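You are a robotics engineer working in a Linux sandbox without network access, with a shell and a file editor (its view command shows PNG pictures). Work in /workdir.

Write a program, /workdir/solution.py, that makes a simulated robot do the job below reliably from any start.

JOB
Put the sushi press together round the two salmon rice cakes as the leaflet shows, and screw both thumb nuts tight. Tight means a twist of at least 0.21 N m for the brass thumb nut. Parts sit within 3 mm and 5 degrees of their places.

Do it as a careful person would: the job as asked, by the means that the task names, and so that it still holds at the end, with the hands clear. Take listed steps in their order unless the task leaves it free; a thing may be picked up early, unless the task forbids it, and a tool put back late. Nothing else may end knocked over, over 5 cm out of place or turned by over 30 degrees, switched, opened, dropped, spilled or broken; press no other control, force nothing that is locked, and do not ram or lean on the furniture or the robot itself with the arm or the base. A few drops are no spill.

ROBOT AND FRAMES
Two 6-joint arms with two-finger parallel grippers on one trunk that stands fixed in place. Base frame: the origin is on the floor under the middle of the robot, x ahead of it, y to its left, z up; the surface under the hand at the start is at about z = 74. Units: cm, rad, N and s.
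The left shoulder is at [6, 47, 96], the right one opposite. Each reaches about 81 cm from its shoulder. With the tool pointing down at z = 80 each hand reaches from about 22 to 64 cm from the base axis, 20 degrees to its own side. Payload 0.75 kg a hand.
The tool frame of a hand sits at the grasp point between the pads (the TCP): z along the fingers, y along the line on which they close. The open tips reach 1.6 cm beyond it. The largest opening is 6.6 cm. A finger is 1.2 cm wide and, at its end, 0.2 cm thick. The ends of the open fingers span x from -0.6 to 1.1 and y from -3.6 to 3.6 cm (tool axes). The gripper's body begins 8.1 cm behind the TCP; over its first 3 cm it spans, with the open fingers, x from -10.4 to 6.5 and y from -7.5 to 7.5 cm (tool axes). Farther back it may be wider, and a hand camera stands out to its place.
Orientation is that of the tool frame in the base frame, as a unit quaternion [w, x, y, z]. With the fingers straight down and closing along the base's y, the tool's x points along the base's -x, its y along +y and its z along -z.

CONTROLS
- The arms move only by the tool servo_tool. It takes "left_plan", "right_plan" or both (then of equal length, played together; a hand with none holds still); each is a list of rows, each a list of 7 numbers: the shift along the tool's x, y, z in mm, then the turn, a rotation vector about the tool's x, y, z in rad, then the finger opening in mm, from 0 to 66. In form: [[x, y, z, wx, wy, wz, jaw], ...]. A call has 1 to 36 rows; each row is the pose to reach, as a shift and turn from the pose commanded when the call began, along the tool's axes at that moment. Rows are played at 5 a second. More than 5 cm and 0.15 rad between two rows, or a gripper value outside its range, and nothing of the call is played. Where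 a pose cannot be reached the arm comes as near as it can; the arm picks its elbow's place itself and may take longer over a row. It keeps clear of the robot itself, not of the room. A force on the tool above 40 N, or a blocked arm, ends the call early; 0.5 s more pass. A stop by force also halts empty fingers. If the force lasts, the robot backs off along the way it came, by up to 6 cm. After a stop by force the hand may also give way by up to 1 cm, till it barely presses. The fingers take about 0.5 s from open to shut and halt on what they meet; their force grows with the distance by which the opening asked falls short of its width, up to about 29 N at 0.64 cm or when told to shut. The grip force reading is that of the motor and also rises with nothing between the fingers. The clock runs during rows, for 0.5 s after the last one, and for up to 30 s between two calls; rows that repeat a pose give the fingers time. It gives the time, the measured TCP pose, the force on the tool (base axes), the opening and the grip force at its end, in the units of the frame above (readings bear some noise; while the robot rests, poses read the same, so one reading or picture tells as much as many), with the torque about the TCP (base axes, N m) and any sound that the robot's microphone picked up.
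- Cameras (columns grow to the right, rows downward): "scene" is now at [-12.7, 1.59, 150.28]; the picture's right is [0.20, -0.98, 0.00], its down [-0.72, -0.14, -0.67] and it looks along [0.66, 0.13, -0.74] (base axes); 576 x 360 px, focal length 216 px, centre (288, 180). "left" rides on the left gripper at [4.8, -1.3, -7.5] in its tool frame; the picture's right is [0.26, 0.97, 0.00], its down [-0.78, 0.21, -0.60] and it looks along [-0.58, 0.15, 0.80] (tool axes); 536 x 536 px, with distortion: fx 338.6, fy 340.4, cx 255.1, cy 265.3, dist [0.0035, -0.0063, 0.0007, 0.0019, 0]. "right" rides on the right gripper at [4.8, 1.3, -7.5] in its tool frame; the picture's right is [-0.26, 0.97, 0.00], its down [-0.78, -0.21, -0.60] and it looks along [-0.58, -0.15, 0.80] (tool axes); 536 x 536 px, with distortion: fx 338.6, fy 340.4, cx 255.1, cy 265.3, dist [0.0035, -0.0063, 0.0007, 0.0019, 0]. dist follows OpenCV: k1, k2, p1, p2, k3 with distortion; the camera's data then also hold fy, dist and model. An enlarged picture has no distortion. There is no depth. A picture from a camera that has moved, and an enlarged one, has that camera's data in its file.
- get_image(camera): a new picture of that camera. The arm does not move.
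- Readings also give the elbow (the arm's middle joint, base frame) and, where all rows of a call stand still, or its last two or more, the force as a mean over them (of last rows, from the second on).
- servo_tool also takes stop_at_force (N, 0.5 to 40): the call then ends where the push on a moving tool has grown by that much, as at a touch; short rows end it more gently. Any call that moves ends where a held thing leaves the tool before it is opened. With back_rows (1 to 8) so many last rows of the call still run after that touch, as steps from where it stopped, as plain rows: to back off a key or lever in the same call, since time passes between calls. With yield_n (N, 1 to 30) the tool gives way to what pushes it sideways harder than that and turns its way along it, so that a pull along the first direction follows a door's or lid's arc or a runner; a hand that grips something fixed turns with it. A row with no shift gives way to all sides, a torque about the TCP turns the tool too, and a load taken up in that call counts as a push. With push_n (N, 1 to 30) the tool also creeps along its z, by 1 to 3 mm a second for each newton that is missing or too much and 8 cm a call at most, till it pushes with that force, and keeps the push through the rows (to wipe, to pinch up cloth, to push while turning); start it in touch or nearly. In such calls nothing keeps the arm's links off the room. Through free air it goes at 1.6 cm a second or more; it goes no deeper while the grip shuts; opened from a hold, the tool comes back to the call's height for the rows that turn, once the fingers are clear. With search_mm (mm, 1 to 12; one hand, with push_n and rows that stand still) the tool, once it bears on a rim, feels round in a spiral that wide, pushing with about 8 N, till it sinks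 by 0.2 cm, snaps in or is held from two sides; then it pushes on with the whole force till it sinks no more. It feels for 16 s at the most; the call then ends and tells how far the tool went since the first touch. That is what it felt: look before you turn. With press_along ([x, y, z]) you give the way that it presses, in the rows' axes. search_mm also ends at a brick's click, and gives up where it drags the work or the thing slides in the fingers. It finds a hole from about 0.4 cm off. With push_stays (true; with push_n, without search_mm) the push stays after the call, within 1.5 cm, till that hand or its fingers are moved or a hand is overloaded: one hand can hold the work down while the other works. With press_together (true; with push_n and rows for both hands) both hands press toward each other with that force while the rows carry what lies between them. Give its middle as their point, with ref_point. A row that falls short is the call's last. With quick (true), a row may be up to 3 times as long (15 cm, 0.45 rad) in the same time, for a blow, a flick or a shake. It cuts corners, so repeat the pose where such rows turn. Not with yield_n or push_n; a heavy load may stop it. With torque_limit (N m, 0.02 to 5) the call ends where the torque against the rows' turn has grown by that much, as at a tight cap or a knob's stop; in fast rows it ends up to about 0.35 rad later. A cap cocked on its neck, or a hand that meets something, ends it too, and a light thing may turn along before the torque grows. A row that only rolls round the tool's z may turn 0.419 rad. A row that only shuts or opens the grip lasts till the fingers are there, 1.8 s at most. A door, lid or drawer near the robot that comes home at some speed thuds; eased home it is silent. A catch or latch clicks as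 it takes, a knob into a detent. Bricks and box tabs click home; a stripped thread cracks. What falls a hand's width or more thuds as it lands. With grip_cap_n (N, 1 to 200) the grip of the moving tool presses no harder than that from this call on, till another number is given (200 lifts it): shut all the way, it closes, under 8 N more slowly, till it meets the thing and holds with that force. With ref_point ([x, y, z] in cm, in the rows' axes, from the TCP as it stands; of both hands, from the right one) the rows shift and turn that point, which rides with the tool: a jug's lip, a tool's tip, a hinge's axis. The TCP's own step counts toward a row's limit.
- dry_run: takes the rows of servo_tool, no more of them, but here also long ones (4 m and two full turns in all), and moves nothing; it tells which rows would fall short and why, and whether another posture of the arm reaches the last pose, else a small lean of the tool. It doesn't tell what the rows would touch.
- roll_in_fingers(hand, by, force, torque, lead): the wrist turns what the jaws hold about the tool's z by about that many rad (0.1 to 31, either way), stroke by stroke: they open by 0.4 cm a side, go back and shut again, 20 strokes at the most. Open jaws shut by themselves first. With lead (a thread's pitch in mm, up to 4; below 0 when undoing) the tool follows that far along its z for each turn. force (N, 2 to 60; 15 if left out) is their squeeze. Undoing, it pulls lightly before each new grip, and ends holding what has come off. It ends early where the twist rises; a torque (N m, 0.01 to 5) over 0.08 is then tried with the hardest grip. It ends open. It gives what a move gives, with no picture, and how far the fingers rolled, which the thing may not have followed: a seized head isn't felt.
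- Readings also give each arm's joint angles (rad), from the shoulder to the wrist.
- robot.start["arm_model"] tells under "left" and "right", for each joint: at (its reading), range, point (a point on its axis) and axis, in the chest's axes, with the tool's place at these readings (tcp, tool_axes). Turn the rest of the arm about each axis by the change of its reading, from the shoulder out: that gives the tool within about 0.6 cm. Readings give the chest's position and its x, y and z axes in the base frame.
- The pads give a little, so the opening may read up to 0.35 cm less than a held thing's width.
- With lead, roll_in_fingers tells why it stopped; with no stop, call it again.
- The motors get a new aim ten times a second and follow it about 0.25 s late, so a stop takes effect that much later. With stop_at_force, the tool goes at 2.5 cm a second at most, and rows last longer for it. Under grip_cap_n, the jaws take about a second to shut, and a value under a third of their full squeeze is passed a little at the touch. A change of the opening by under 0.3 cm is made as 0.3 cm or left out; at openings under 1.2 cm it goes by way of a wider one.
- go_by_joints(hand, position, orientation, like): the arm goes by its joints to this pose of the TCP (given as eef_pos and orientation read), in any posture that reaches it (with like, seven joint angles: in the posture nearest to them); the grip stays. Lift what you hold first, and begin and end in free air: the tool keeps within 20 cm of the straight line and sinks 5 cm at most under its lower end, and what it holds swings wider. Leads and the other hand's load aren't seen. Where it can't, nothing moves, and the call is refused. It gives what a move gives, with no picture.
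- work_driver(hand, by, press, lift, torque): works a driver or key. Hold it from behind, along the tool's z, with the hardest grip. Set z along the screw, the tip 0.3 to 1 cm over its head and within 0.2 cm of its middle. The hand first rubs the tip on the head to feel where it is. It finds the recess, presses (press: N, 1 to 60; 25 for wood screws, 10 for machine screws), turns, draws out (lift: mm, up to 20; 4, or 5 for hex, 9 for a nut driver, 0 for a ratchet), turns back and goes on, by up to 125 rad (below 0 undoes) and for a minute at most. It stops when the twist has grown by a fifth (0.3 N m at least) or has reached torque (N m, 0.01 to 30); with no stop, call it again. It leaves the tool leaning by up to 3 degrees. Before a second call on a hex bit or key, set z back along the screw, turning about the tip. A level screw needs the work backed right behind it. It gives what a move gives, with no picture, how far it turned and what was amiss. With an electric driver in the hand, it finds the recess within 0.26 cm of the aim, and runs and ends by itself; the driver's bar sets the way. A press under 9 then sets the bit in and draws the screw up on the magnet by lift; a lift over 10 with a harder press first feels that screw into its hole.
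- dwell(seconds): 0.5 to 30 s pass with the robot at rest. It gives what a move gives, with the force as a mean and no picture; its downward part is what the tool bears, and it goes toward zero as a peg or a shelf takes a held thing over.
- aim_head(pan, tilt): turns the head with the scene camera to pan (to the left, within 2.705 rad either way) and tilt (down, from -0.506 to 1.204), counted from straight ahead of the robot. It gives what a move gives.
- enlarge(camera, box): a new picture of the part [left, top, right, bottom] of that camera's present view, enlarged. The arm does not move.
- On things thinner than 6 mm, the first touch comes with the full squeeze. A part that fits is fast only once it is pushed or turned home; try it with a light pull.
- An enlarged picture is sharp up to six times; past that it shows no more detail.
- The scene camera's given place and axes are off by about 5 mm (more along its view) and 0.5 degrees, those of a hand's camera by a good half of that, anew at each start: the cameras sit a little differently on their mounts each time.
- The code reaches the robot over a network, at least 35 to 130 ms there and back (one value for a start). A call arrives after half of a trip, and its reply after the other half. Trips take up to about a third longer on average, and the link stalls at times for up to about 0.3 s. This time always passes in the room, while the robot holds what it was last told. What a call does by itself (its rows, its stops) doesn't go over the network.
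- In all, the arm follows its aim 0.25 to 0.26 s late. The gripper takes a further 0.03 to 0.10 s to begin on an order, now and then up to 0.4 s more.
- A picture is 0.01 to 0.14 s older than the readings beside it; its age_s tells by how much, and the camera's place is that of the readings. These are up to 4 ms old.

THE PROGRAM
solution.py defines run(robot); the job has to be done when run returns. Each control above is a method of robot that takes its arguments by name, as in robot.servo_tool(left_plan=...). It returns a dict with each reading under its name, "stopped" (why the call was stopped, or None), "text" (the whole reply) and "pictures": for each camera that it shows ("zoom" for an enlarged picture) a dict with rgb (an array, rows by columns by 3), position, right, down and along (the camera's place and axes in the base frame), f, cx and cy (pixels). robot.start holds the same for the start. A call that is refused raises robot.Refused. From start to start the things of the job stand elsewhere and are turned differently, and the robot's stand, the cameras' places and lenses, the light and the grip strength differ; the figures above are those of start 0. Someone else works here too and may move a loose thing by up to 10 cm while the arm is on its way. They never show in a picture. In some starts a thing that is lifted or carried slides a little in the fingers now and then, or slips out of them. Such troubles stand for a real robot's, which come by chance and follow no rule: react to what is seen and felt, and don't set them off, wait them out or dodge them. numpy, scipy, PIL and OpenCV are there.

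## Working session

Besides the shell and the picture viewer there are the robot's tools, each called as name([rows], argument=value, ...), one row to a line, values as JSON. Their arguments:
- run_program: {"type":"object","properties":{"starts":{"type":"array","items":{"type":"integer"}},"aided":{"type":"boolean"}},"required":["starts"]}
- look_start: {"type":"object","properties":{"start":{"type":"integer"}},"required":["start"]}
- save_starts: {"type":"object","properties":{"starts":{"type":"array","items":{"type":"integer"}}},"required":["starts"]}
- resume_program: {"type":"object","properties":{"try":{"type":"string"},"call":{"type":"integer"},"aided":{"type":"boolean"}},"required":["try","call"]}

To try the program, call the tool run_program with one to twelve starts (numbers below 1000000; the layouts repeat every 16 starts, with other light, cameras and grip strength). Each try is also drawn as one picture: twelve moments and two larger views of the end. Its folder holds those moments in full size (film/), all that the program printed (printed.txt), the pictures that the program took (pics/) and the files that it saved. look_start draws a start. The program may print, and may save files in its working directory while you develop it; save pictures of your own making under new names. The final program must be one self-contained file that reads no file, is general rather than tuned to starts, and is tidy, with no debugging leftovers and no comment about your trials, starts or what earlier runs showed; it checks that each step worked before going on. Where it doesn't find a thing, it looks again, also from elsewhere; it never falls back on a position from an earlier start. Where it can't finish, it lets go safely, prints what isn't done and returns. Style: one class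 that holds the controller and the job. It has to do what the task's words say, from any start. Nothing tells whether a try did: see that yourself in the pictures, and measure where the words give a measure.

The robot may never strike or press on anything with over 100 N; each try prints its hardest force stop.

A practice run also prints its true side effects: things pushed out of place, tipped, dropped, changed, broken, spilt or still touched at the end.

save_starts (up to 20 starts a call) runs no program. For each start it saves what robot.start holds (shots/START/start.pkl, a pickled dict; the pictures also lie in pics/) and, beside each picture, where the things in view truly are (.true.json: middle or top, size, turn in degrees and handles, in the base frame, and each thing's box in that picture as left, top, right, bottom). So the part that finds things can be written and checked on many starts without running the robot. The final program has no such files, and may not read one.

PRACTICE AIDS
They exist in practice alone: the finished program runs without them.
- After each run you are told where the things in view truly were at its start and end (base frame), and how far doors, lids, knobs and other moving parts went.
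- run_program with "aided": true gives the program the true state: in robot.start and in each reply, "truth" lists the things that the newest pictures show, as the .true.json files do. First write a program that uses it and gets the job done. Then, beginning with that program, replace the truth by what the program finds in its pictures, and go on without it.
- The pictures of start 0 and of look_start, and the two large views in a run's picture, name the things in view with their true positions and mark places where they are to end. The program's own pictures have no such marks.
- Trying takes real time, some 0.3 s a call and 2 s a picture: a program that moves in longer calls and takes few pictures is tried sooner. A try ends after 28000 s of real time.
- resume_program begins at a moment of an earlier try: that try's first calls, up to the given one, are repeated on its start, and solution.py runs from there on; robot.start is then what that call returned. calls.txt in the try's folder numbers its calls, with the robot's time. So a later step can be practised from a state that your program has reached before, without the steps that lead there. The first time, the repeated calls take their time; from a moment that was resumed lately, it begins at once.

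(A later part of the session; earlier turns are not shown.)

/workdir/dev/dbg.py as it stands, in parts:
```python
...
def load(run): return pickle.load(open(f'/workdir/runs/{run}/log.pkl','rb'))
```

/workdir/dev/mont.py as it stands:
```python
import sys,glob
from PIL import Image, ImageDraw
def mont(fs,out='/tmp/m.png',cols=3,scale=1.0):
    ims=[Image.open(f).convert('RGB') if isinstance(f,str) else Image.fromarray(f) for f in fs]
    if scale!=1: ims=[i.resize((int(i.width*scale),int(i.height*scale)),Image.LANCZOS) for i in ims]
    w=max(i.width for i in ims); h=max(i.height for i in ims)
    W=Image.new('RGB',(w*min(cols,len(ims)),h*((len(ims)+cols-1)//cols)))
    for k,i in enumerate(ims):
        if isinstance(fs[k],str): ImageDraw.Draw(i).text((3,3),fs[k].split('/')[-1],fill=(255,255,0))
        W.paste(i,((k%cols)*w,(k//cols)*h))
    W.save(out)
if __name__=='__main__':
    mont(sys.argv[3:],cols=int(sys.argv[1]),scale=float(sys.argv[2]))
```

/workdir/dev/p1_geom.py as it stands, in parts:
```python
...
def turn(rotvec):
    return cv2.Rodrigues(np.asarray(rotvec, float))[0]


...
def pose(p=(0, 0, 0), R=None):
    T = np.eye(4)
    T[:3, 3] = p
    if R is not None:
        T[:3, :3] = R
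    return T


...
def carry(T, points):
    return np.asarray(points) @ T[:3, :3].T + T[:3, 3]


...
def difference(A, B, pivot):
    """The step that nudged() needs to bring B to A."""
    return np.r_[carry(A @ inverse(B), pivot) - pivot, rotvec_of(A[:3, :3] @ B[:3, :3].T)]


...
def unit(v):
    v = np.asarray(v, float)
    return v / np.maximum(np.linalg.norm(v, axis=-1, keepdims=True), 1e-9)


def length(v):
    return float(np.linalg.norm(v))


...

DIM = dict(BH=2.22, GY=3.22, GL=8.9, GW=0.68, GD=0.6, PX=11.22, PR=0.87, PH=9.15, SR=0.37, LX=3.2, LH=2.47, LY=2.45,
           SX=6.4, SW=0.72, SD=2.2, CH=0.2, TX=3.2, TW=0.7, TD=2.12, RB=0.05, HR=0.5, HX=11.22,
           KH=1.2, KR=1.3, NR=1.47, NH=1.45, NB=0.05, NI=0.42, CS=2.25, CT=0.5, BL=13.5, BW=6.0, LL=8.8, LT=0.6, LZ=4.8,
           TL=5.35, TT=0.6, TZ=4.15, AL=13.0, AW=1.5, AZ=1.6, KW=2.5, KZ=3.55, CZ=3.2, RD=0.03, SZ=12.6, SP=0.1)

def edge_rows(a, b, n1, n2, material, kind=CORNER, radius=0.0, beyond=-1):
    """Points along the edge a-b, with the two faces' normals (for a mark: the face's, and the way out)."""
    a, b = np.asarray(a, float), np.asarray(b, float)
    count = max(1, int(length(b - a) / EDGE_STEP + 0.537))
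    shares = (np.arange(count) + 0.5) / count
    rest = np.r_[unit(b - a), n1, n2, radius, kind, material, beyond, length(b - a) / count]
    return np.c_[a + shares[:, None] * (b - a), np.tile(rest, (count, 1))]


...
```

View /tmp/m.png

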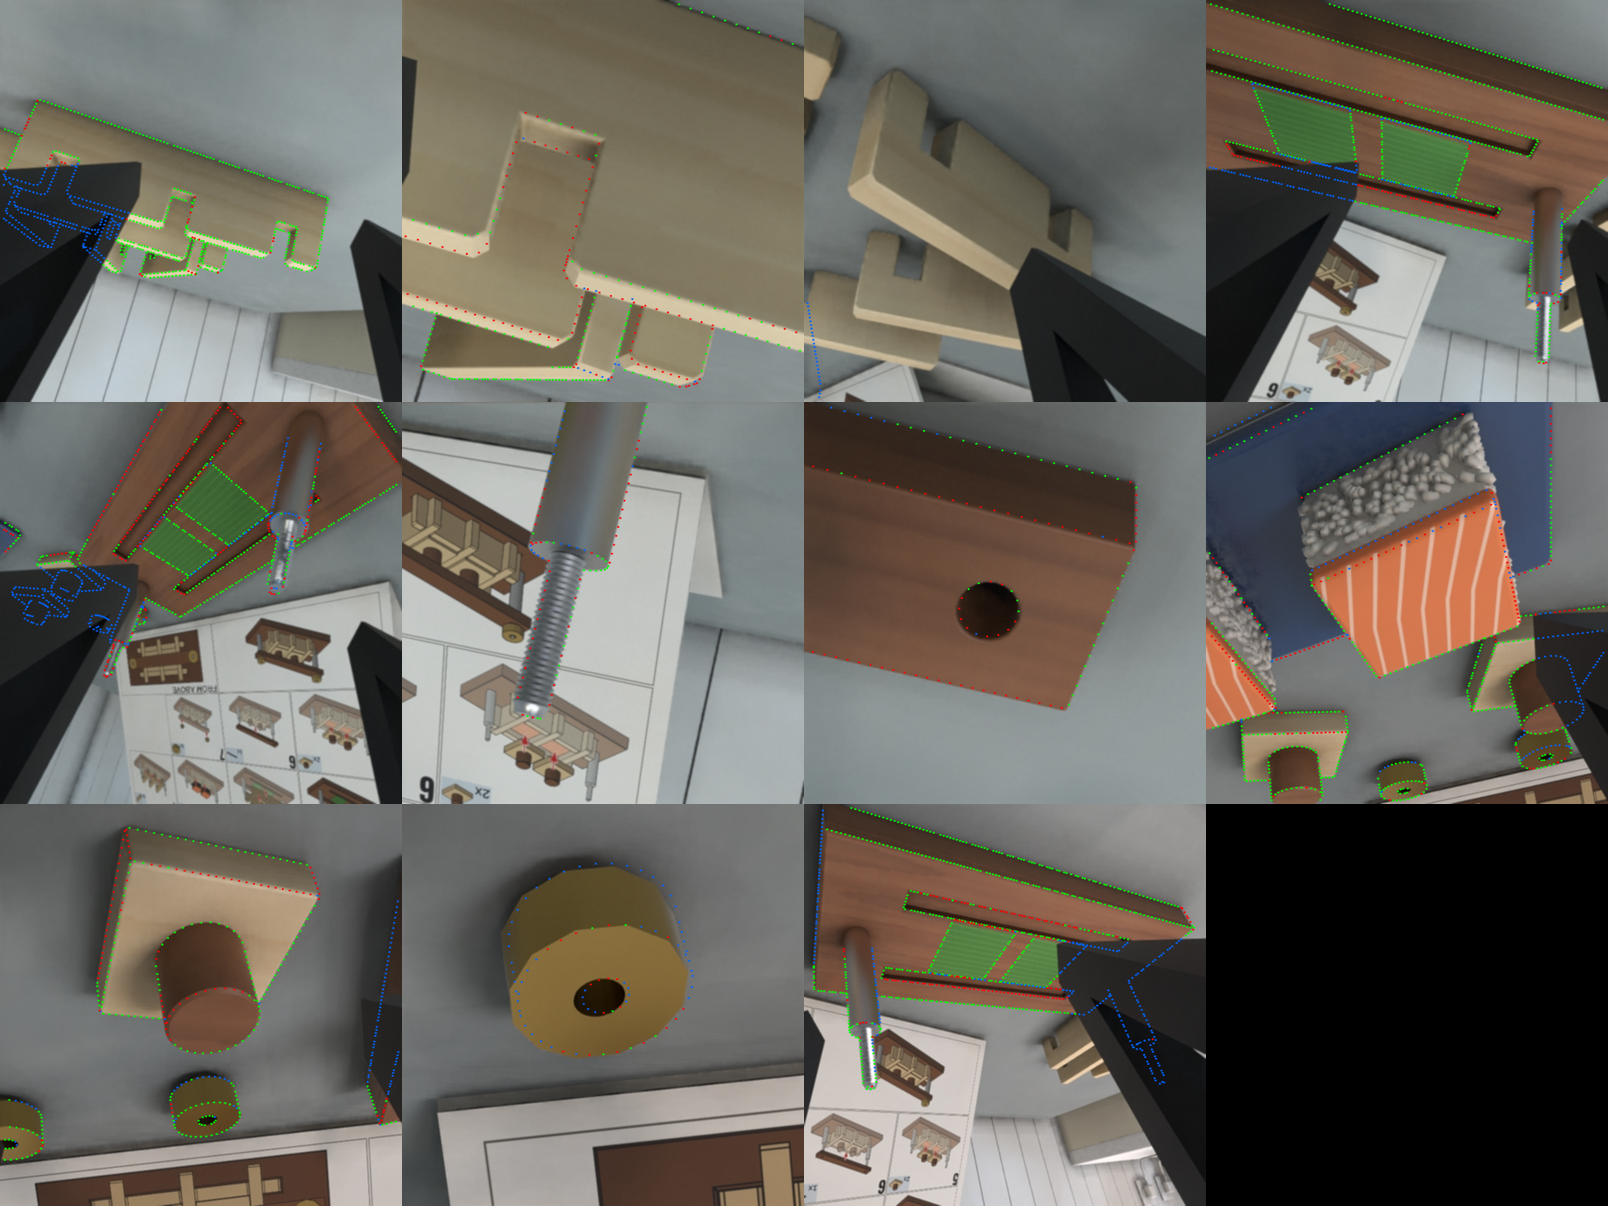

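```bash
cd /workdir/dev
python3 - <<'EOF'
s=open('p1_geom.py').read()
i=s.index("DIM = dict("); j=s.index("def edge_rows")
s=s[:i]+'''DIM = dict(BH=2.25, GY=3.21, GL=8.9, GW=0.64, GD=0.6, PX=11.22, PR=0.85, PH=9.25, SR=0.36, LX=3.21, LH=2.4, LY=2.52,
           SX=6.4, SW=0.66, SD=2.17, CH=0.16, TX=3.2, TW=0.65, TD=2.12, RB=0.04, HR=0.48, HX=11.22,
           KH=1.19, KR=1.29, NR=1.46, NH=1.6, NB=0.3, NI=0.4, CS=2.35, CT=0.55, BL=13.51, BW=5.99, LL=8.77, LT=0.61, LZ=4.78,
           TL=5.34, TT=0.61, TZ=4.13, AL=13.01, AW=1.5, AZ=1.56, KW=2.51, KZ=3.5, CZ=3.12, RD=0.03, SZ=12.62, SP=0.1)


'''+s[j:]
open('p1_geom.py','w').write(s)
EOF
cat > p3_arm.py <<'EOF'
from p2_see import *  # DEV
# ---------------------------------------------------------------- arm kinematics

JOINTS = [0, 1, 3, 4, 5, 6]


def new_chain(description, chest):
    """The six moving joints of an arm, in the base frame."""
    pick = lambda key: np.array(description[key], float)[JOINTS]
    u, _, vt = np.linalg.svd(np.array(description["tool_axes"]).T)
    return Record(at=pick("at"), limits=pick("range"), points=pick("point") + chest, axes=unit(pick("axis")),
                  tool=pose(description["tcp"] + chest, u @ vt))


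def forward(chain, q):
    """The tool's pose at these joint angles, and its Jacobian (shift, then turn)."""
    T, axes, points = np.eye(4), np.empty((6, 3)), np.empty((6, 3))
    for j in range(6):
        axes[j], points[j] = T[:3, :3] @ chain.axes[j], carry(T, chain.points[j])
        R = turn(chain.axes[j] * (q[j] - chain.at[j]))
        T = T @ pose(chain.points[j] - R @ chain.points[j], R)
    T = T @ chain.tool
    return T, np.c_[np.cross(axes, T[:3, 3] - points), axes].T


def joints_for(chain, T, q):
    """Joint angles near q that put the tool at T, and how far (cm) they miss it."""
    scale = np.array([1, 1, 1, 20, 20, 20.0])
    for _ in range(30):
        reached, J = forward(chain, q)
        miss = difference(T, reached, reached[:3, 3]) * scale
        if length(miss) < 0.003:
            break
        J = J * scale[:, None]
        step = np.linalg.solve(J.T @ J + 0.3 * np.eye(6), J.T @ miss)
        q = np.clip(q + step / max(1.0, np.abs(step).max() / 0.4), *chain.limits.T)
    return q, length(miss)
EOF
cat > /tmp/a.py <<'EOF'
import sys; sys.path.insert(0,'/workdir/dev')
from dbg import *
from p3_arm import *
np.set_printoptions(suppress=True,linewidth=200,precision=1)
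st=pickle.load(open('/workdir/shots/4/start.pkl','rb'))
ch={h:new_chain(st['arm_model'][h],np.array([0,0,96.])) for h in('left','right')}
def rd(r,h): return pose(r[h+'_eef_pos'],Rotation.from_quat(np.roll(r[h+'_orientation'],-1)).as_matrix())
L=load('005_start4'); cmd={}; prev={}
k0=0
for n,k,r in L:
    if n=='go_by_joints': h=k['hand']; cmd[h]=pose(k['position'],Rotation.from_quat(np.roll(k['orientation'],-1)).as_matrix())
    elif n=='servo_tool':
        h='left'; row=k['left_plan'][-1]; cmd[h]=cmd[h]@pose(np.array(row[:3])/10,turn(row[3:6]))
    elif n=='dwell': h='left'
    else: continue
    q=np.array(r[h+'_joint angles'])[JOINTS]; T,_=forward(ch[h],q)
    qc,_=joints_for(ch[h],cmd[h],q); qm,_=joints_for(ch[h],rd(r,h),q)
    k0+=1
    if k0<16 or k0<38 or k0>74: print(n[:2],h[0],'fk',np.round(10*difference(T,rd(r,h),T[:3,3])[:3],1),'err',(qm-qc)*1000,'dcmd',((qc-prev.get(h,qc))*1000).round(0))
    prev[h]=qc
EOF
python3 /tmp/a.py
```

```text
go r fk [0.2 0.4 0.1] err [ 1.6 15.5  0.6 -0.3  4.   5.7] dcmd [0. 0. 0. 0. 0. 0.]
go l fk [-0.4  0.1  0.2] err [ 3.1 16.7 -1.7 -2.3  5.3 -0.4] dcmd [0. 0. 0. 0. 0. 0.]
go l fk [-0.1  0.3 -0.2] err [ -2.7   1.5   1.7 -13.7   7.1  11.8] dcmd [  741.   497.   475.  1541. -1947.  -719.]
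go l fk [-0.  -0.5  0.1] err [ -5.2  -2.   -0.9  11.2  10.7 -12. ] dcmd [  24.  110.    3. -209. -111.  253.]
go l fk [-0.1  0.2  0. ] err [  2.7   4.1  16.1  -2.8 -10.6   8.4] dcmd [-1014.   457. -1234.  -686.  1897. -1567.]
go l fk [-0.2 -0.1 -0.1] err [-0.8 31.3 10.4  7.5  4.1 -8.2] dcmd [ 1094.   -23.  -124. -1228.  -173.  3340.]
go l fk [ 0.  -0.5  0.3] err [ 0.3 31.9  3.9  0.1  4.3 -1.6] dcmd [ -428.  -349.   434.   985.  -434. -2066.]
go l fk [ 0.2  0.4 -0.2] err [-3.4 27.1 -1.   0.9  9.5 -8.2] dcmd [ 216.  -40.  424. 1002. -823. -501.]
go l fk [0.4 0.  0.4] err [-2.7  5.1 13.  -6.5  4.   1.1] dcmd [ 197.   44. -104. 1006. -376. -481.]
go l fk [-0.   0.1  0.1] err [ 3.6 13.4  3.3  1.  -4.7 -6.6] dcmd [ -829.  -695.   126. -2411.  1968.  1740.]
go r fk [-0.3  0.2 -0.3] err [ 2.3  4.1 11.9  1.4  9.3  4.1] dcmd [ 746.  694. -124. -912. -812. 1483.]
go r fk [0.1 0.1 0.2] err [ 1.6  4.8 13.4 -4.4  8.1  8.1] dcmd [-163.  225. -360.  385. -142. -770.]
go r fk [-0.1  0.4  0.3] err [-4.8  4.6 17.5 -5.8 -1.   7.7] dcmd [-229.  130. -206.  336.    5. -508.]
go r fk [-0.2 -0.4 -1. ] err [ 4.1 37.9 10.  -6.9 -0.5  6.9] dcmd [ 247. -174.  -22.  400.  206. -638.]
go r fk [-0.1 -0.3 -0.3] err [ 4.2 14.3  0.1  0.8 -4.5 -4. ] dcmd [-601. -876.  712. -209.  743.  433.]
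go l fk [-0.2 -0.1  0.2] err [ 1.9  6.6 12.2  0.5  6.2  3.9] dcmd [ 883.  994. -901.   -0.  -93.  -17.]
se l fk [-0.1  0.1 -0.4] err [3.2 8.7 9.8 1.3 3.8 5. ] dcmd [-3.  4. -7. -0.  3. -3.]
se l fk [-0.1  0.6 -0.6] err [ 3.4  9.3 10.   0.2  1.3  5.6] dcmd [-3.  4. -7. -0.  3. -3.]
se l fk [-0.5 -0.1 -0.7] err [3.8 9.3 7.9 1.1 5.1 3.9] dcmd [-3.  4. -8. -0.  3. -3.]
se l fk [-0.   0.1 -0.3] err [ 2.4  8.2 11.5 -0.   0.8  2.8] dcmd [-3.  4. -8. -0.  3. -3.]
se l fk [-0.7 -0.4  0.2] err [ 3.7  7.3 13.2 -0.1  0.1  4.1] dcmd [-3.  4. -8. -0.  3. -3.]
se l fk [-0.3 -0.9  0.8] err [ 0.5 11.7  5.7 -0.1  3.2  1. ] dcmd [ 3. -4.  8.  0. -3.  3.]
se l fk [-0.5 -0.8  0.5] err [-3.7 16.5  0.9  2.   6.7 -2. ] dcmd [ 3. -4.  8.  0. -3.  3.]
se l fk [0.2 0.2 0.5] err [-4.6 22.5 -3.8  2.2  9.9 -5.7] dcmd [ 3. -4.  8.  0. -3.  3.]
se l fk [ 0.3 -0.   0.5] err [-5.  25.  -7.5  2.3 11.1 -6.1] dcmd [ 3. -4.  7.  0. -3.  3.]
se l fk [-0.3 -0.3 -0. ] err [-5.2 28.1 -0.7  1.6  3.9 -3.5] dcmd [ 3. -4.  7.  0. -3.  3.]
se l fk [-0.  -0.2  0.3] err [-4.6 31.4  3.5  0.9 -0.9 -2.6] dcmd [ 3. -4.  7.  0. -3.  3.]
se l fk [-0.4 -0.7  0.2] err [-4.8 34.6  4.3  0.5  2.3 -3.6] dcmd [ 3. -4.  7.  0. -3.  3.]
se l fk [ 0.4 -0.2  0.4] err [-3.9 35.8  1.1  2.5  3.2 -5.2] dcmd [ 3. -4.  7.  0. -3.  3.]
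se l fk [-0.2 -0.5  0.1] err [-4.6 36.1 -0.7  2.6  4.7 -5.9] dcmd [ 3. -4.  7.  0. -3.  3.]
se l fk [ 0.4 -0.   1.1] err [-1.5 38.2 -1.   2.8  3.  -2.8] dcmd [ 3. -4.  7.  0. -3.  3.]
se l fk [0.4 0.1 0.6] err [ 1.9 33.9  6.9  2.9 -0.6  0.5] dcmd [-3.  4. -7. -0.  3. -3.]
se l fk [-0.3 -0.2 -0. ] err [ 1.9 28.6  9.1  2.5 -2.   3.3] dcmd [-3.  4. -7. -0.  3. -3.]
se l fk [-0.1 -0.1  0.1] err [ 4.4 24.3 10.   0.3 -2.   3.8] dcmd [-3.  4. -7. -0.  3. -3.]
se l fk [-0.7 -0.2  0.2] err [ 3.8 21.  12.1 -0.1 -5.4  6. ] dcmd [-3.  4. -7. -0.  3. -3.]
se l fk [-0.2 -0.1 -0. ] err [ 3.  16.1 15.1  2.4 -7.2  4.4] dcmd [-3.  4. -7. -0.  3. -3.]
se l fk [ 0.2 -0.  -0.1] err [ 2.9 21.4  5.4  2.3 -2.8  4.3] dcmd [-2. -6. 11. -0. -5. -2.]
se l fk [-0.3 -0.3  0.3] err [-0.6 19.2 15.   2.5 -5.7 -0.9] dcmd [ 0. -2. -3. -0.  5.  0.]
se l fk [-0.2 -0.3  0.3] err [-0.  20.9 15.2  1.8 -4.8  1.6] dcmd [ 0. -2. -3. -0.  5.  0.]
dw l fk [-0.3 -0.2 -0.2] err [-0.4 19.  14.6  2.5 -5.1 -0.8] dcmd [-0.  0. -0.  0.  0. -0.]
dw l fk [-0.1  0.3  0.2] err [-1.2 18.7  8.5  1.5 -0.4  0.5] dcmd [-0.  0. -0.  0.  0. -0.]
```

```bash
cd /workdir/dev; cat > /tmp/a.py <<'EOF'
import sys; sys.path.insert(0,'/workdir/dev')
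from dbg import *
from p3_arm import *
np.set_printoptions(suppress=True,linewidth=200,precision=2)
st=pickle.load(open('/workdir/shots/4/start.pkl','rb'))
ch={h:new_chain(st['arm_model'][h],np.array([0,0,96.])) for h in('left','right')}
def rd(r,h): return pose(r[h+'_eef_pos'],Rotation.from_quat(np.roll(r[h+'_orientation'],-1)).as_matrix())
rows=[]
for run in ['005_start4']+[f'006_start{s}' for s in range(16,24)]:
  L=load(run); cmd={}; prev={}
  for n,k,r in L:
    if n=='go_by_joints': h=k['hand']; cmd[h]=pose(k['position'],Rotation.from_quat(np.roll(k['orientation'],-1)).as_matrix()); before=None
    elif n=='servo_tool':
        h='left' if 'left_plan' in k else 'right'; P=k[h+'_plan']; row=P[-1]
        before=cmd[h]@pose(np.array(P[-2][:3])/10,turn(P[-2][3:6])) if len(P)>1 else cmd[h]
        cmd[h]=cmd[h]@pose(np.array(row[:3])/10,turn(row[3:6]))
    else: continue
    q=np.array(r[h+'_joint angles'])[JOINTS]
    qc,m=joints_for(ch[h],cmd[h],q); qm,_=joints_for(ch[h],rd(r,h),q); T,J=forward(ch[h],qm)
    d=qc-(joints_for(ch[h],before,q)[0] if before is not None else qc)
    J[:3]/=100; tau=J.T@np.r_[r[h+'_ft_force'],r[h+'_ft_torque']]
    w=T[:3,3]-20*T[:3,2]; rw=np.hypot(w[0]-6,abs(w[1])-47)
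    rows.append(np.r_[qm-qc,tau,d,rw,run[2]=='5'])
A=np.array(rows)
for j in range(6):
    e,t,d=A[:,j],A[:,6+j],A[:,12+j]; rw=A[:,18]
    M=np.c_[e,rw,np.ones(len(e))]; c=np.linalg.lstsq(M,t,rcond=None)[0]
    print('joint',j,'K',c.round(3),'res',(t-M@c).std().round(3),end=' ')
    for s in(1,-1):
        u=d*s>0.012
        M=np.c_[np.ones(u.sum()),rw[u]-50]; c=np.linalg.lstsq(M,e[u]*1000,rcond=None)[0]
        print('| dir',s,u.sum(),c,'sd',(e[u]*1000-M@c).std().round(1),end=' ')
    print()
EOF
python3 /tmp/a.py
```

```text
joint 0 K [14.39  0.   -0.1 ] res 0.243 | dir 1 40 [2.73 0.26] sd 3.0 | dir -1 16 [-3.16 -0.05] sd 6.2 
joint 1 K [ 1.49  0.01 -0.15] res 0.424 | dir 1 64 [5.4  0.18] sd 3.2 | dir -1 24 [35.09  0.5 ] sd 3.9 
joint 2 K [110.23   0.    -0.83] res 0.771 | dir 1 16 [-11.11  -0.32] sd 4.2 | dir -1 72 [15.61 -0.03] sd 5.6 
joint 3 K [ 1.02 -0.    0.1 ] res 0.091 | dir 1 48 [-3.2   0.46] sd 9.5 | dir -1 40 [5.5  0.04] sd 2.8 
joint 4 K [ 5.63  0.01 -0.32] res 0.771 | dir 1 48 [-3.78  0.11] sd 4.6 | dir -1 32 [10.16  0.11] sd 4.5 
joint 5 K [-0.54 -0.   -0.  ] res 0.027 | dir 1 32 [-7.04 -0.22] sd 4.3 | dir -1 72 [4.25 0.07] sd 10.2 
```

```bash
cd /workdir; ls -la . dev runs
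```

```text
.:
total 36
drwxr-xr-x  7 agent agent 4096 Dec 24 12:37 .
drwxr-xr-x 22 root  root  4096 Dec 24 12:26 ..
drwxr-xr-x  3 agent agent 4096 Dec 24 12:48 dev
drwxr-xr-x  2 agent agent 4096 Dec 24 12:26 pics
drwxr-xr-x 14 agent agent 4096 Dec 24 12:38 runs
drwxr-xr-x 18 agent agent 4096 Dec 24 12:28 shots
-rw-r--r--  1 agent agent 1308 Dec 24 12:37 solution.py
drwxr-xr-x  3 agent agent 4096 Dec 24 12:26 start0

dev:
total 2116
drwxr-xr-x 3 agent agent    4096 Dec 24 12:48 .
drwxr-xr-x 7 agent agent    4096 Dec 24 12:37 ..
-rw-r--r-- 1 agent agent     674 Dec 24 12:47 D.pkl
drwxr-xr-x 2 agent agent    4096 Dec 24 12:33 __pycache__
-rw-r--r-- 1 agent agent    2319 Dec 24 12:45 colfit.py
-rw-r--r-- 1 agent agent 2089521 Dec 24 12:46 colours.pkl
-rw-r--r-- 1 agent agent    1719 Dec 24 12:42 dbg.py
-rw-r--r-- 1 agent agent    5242 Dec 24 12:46 dimfit.py
-rw-r--r-- 1 agent agent    2890 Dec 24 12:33 lib0.py
-rw-r--r-- 1 agent agent     718 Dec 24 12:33 mont.py
-rw-r--r-- 1 agent agent    9853 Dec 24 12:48 p1_geom.py
-rw-r--r-- 1 agent agent   15178 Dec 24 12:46 p2_see.py
-rw-r--r-- 1 agent agent    1583 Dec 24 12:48 p3_arm.py

runs:
total 56
drwxr-xr-x 14 agent agent 4096 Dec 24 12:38 .
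drwxr-xr-x  7 agent agent 4096 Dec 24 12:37 ..
drwxr-xr-x  3 agent agent 4096 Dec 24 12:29 002_start1
drwxr-xr-x  4 agent agent 4096 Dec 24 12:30 003_start4
drwxr-xr-x  4 agent agent 4096 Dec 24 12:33 004_start4
drwxr-xr-x  4 agent agent 4096 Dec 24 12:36 005_start4
drwxr-xr-x  4 agent agent 4096 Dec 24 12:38 006_start16
drwxr-xr-x  4 agent agent 4096 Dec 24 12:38 006_start17
drwxr-xr-x  4 agent agent 4096 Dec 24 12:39 006_start18
drwxr-xr-x  4 agent agent 4096 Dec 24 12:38 006_start19
drwxr-xr-x  4 agent agent 4096 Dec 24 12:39 006_start20
drwxr-xr-x  4 agent agent 4096 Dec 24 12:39 006_start21
drwxr-xr-x  4 agent agent 4096 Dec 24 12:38 006_start22
drwxr-xr-x  4 agent agent 4096 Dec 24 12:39 006_start23
```

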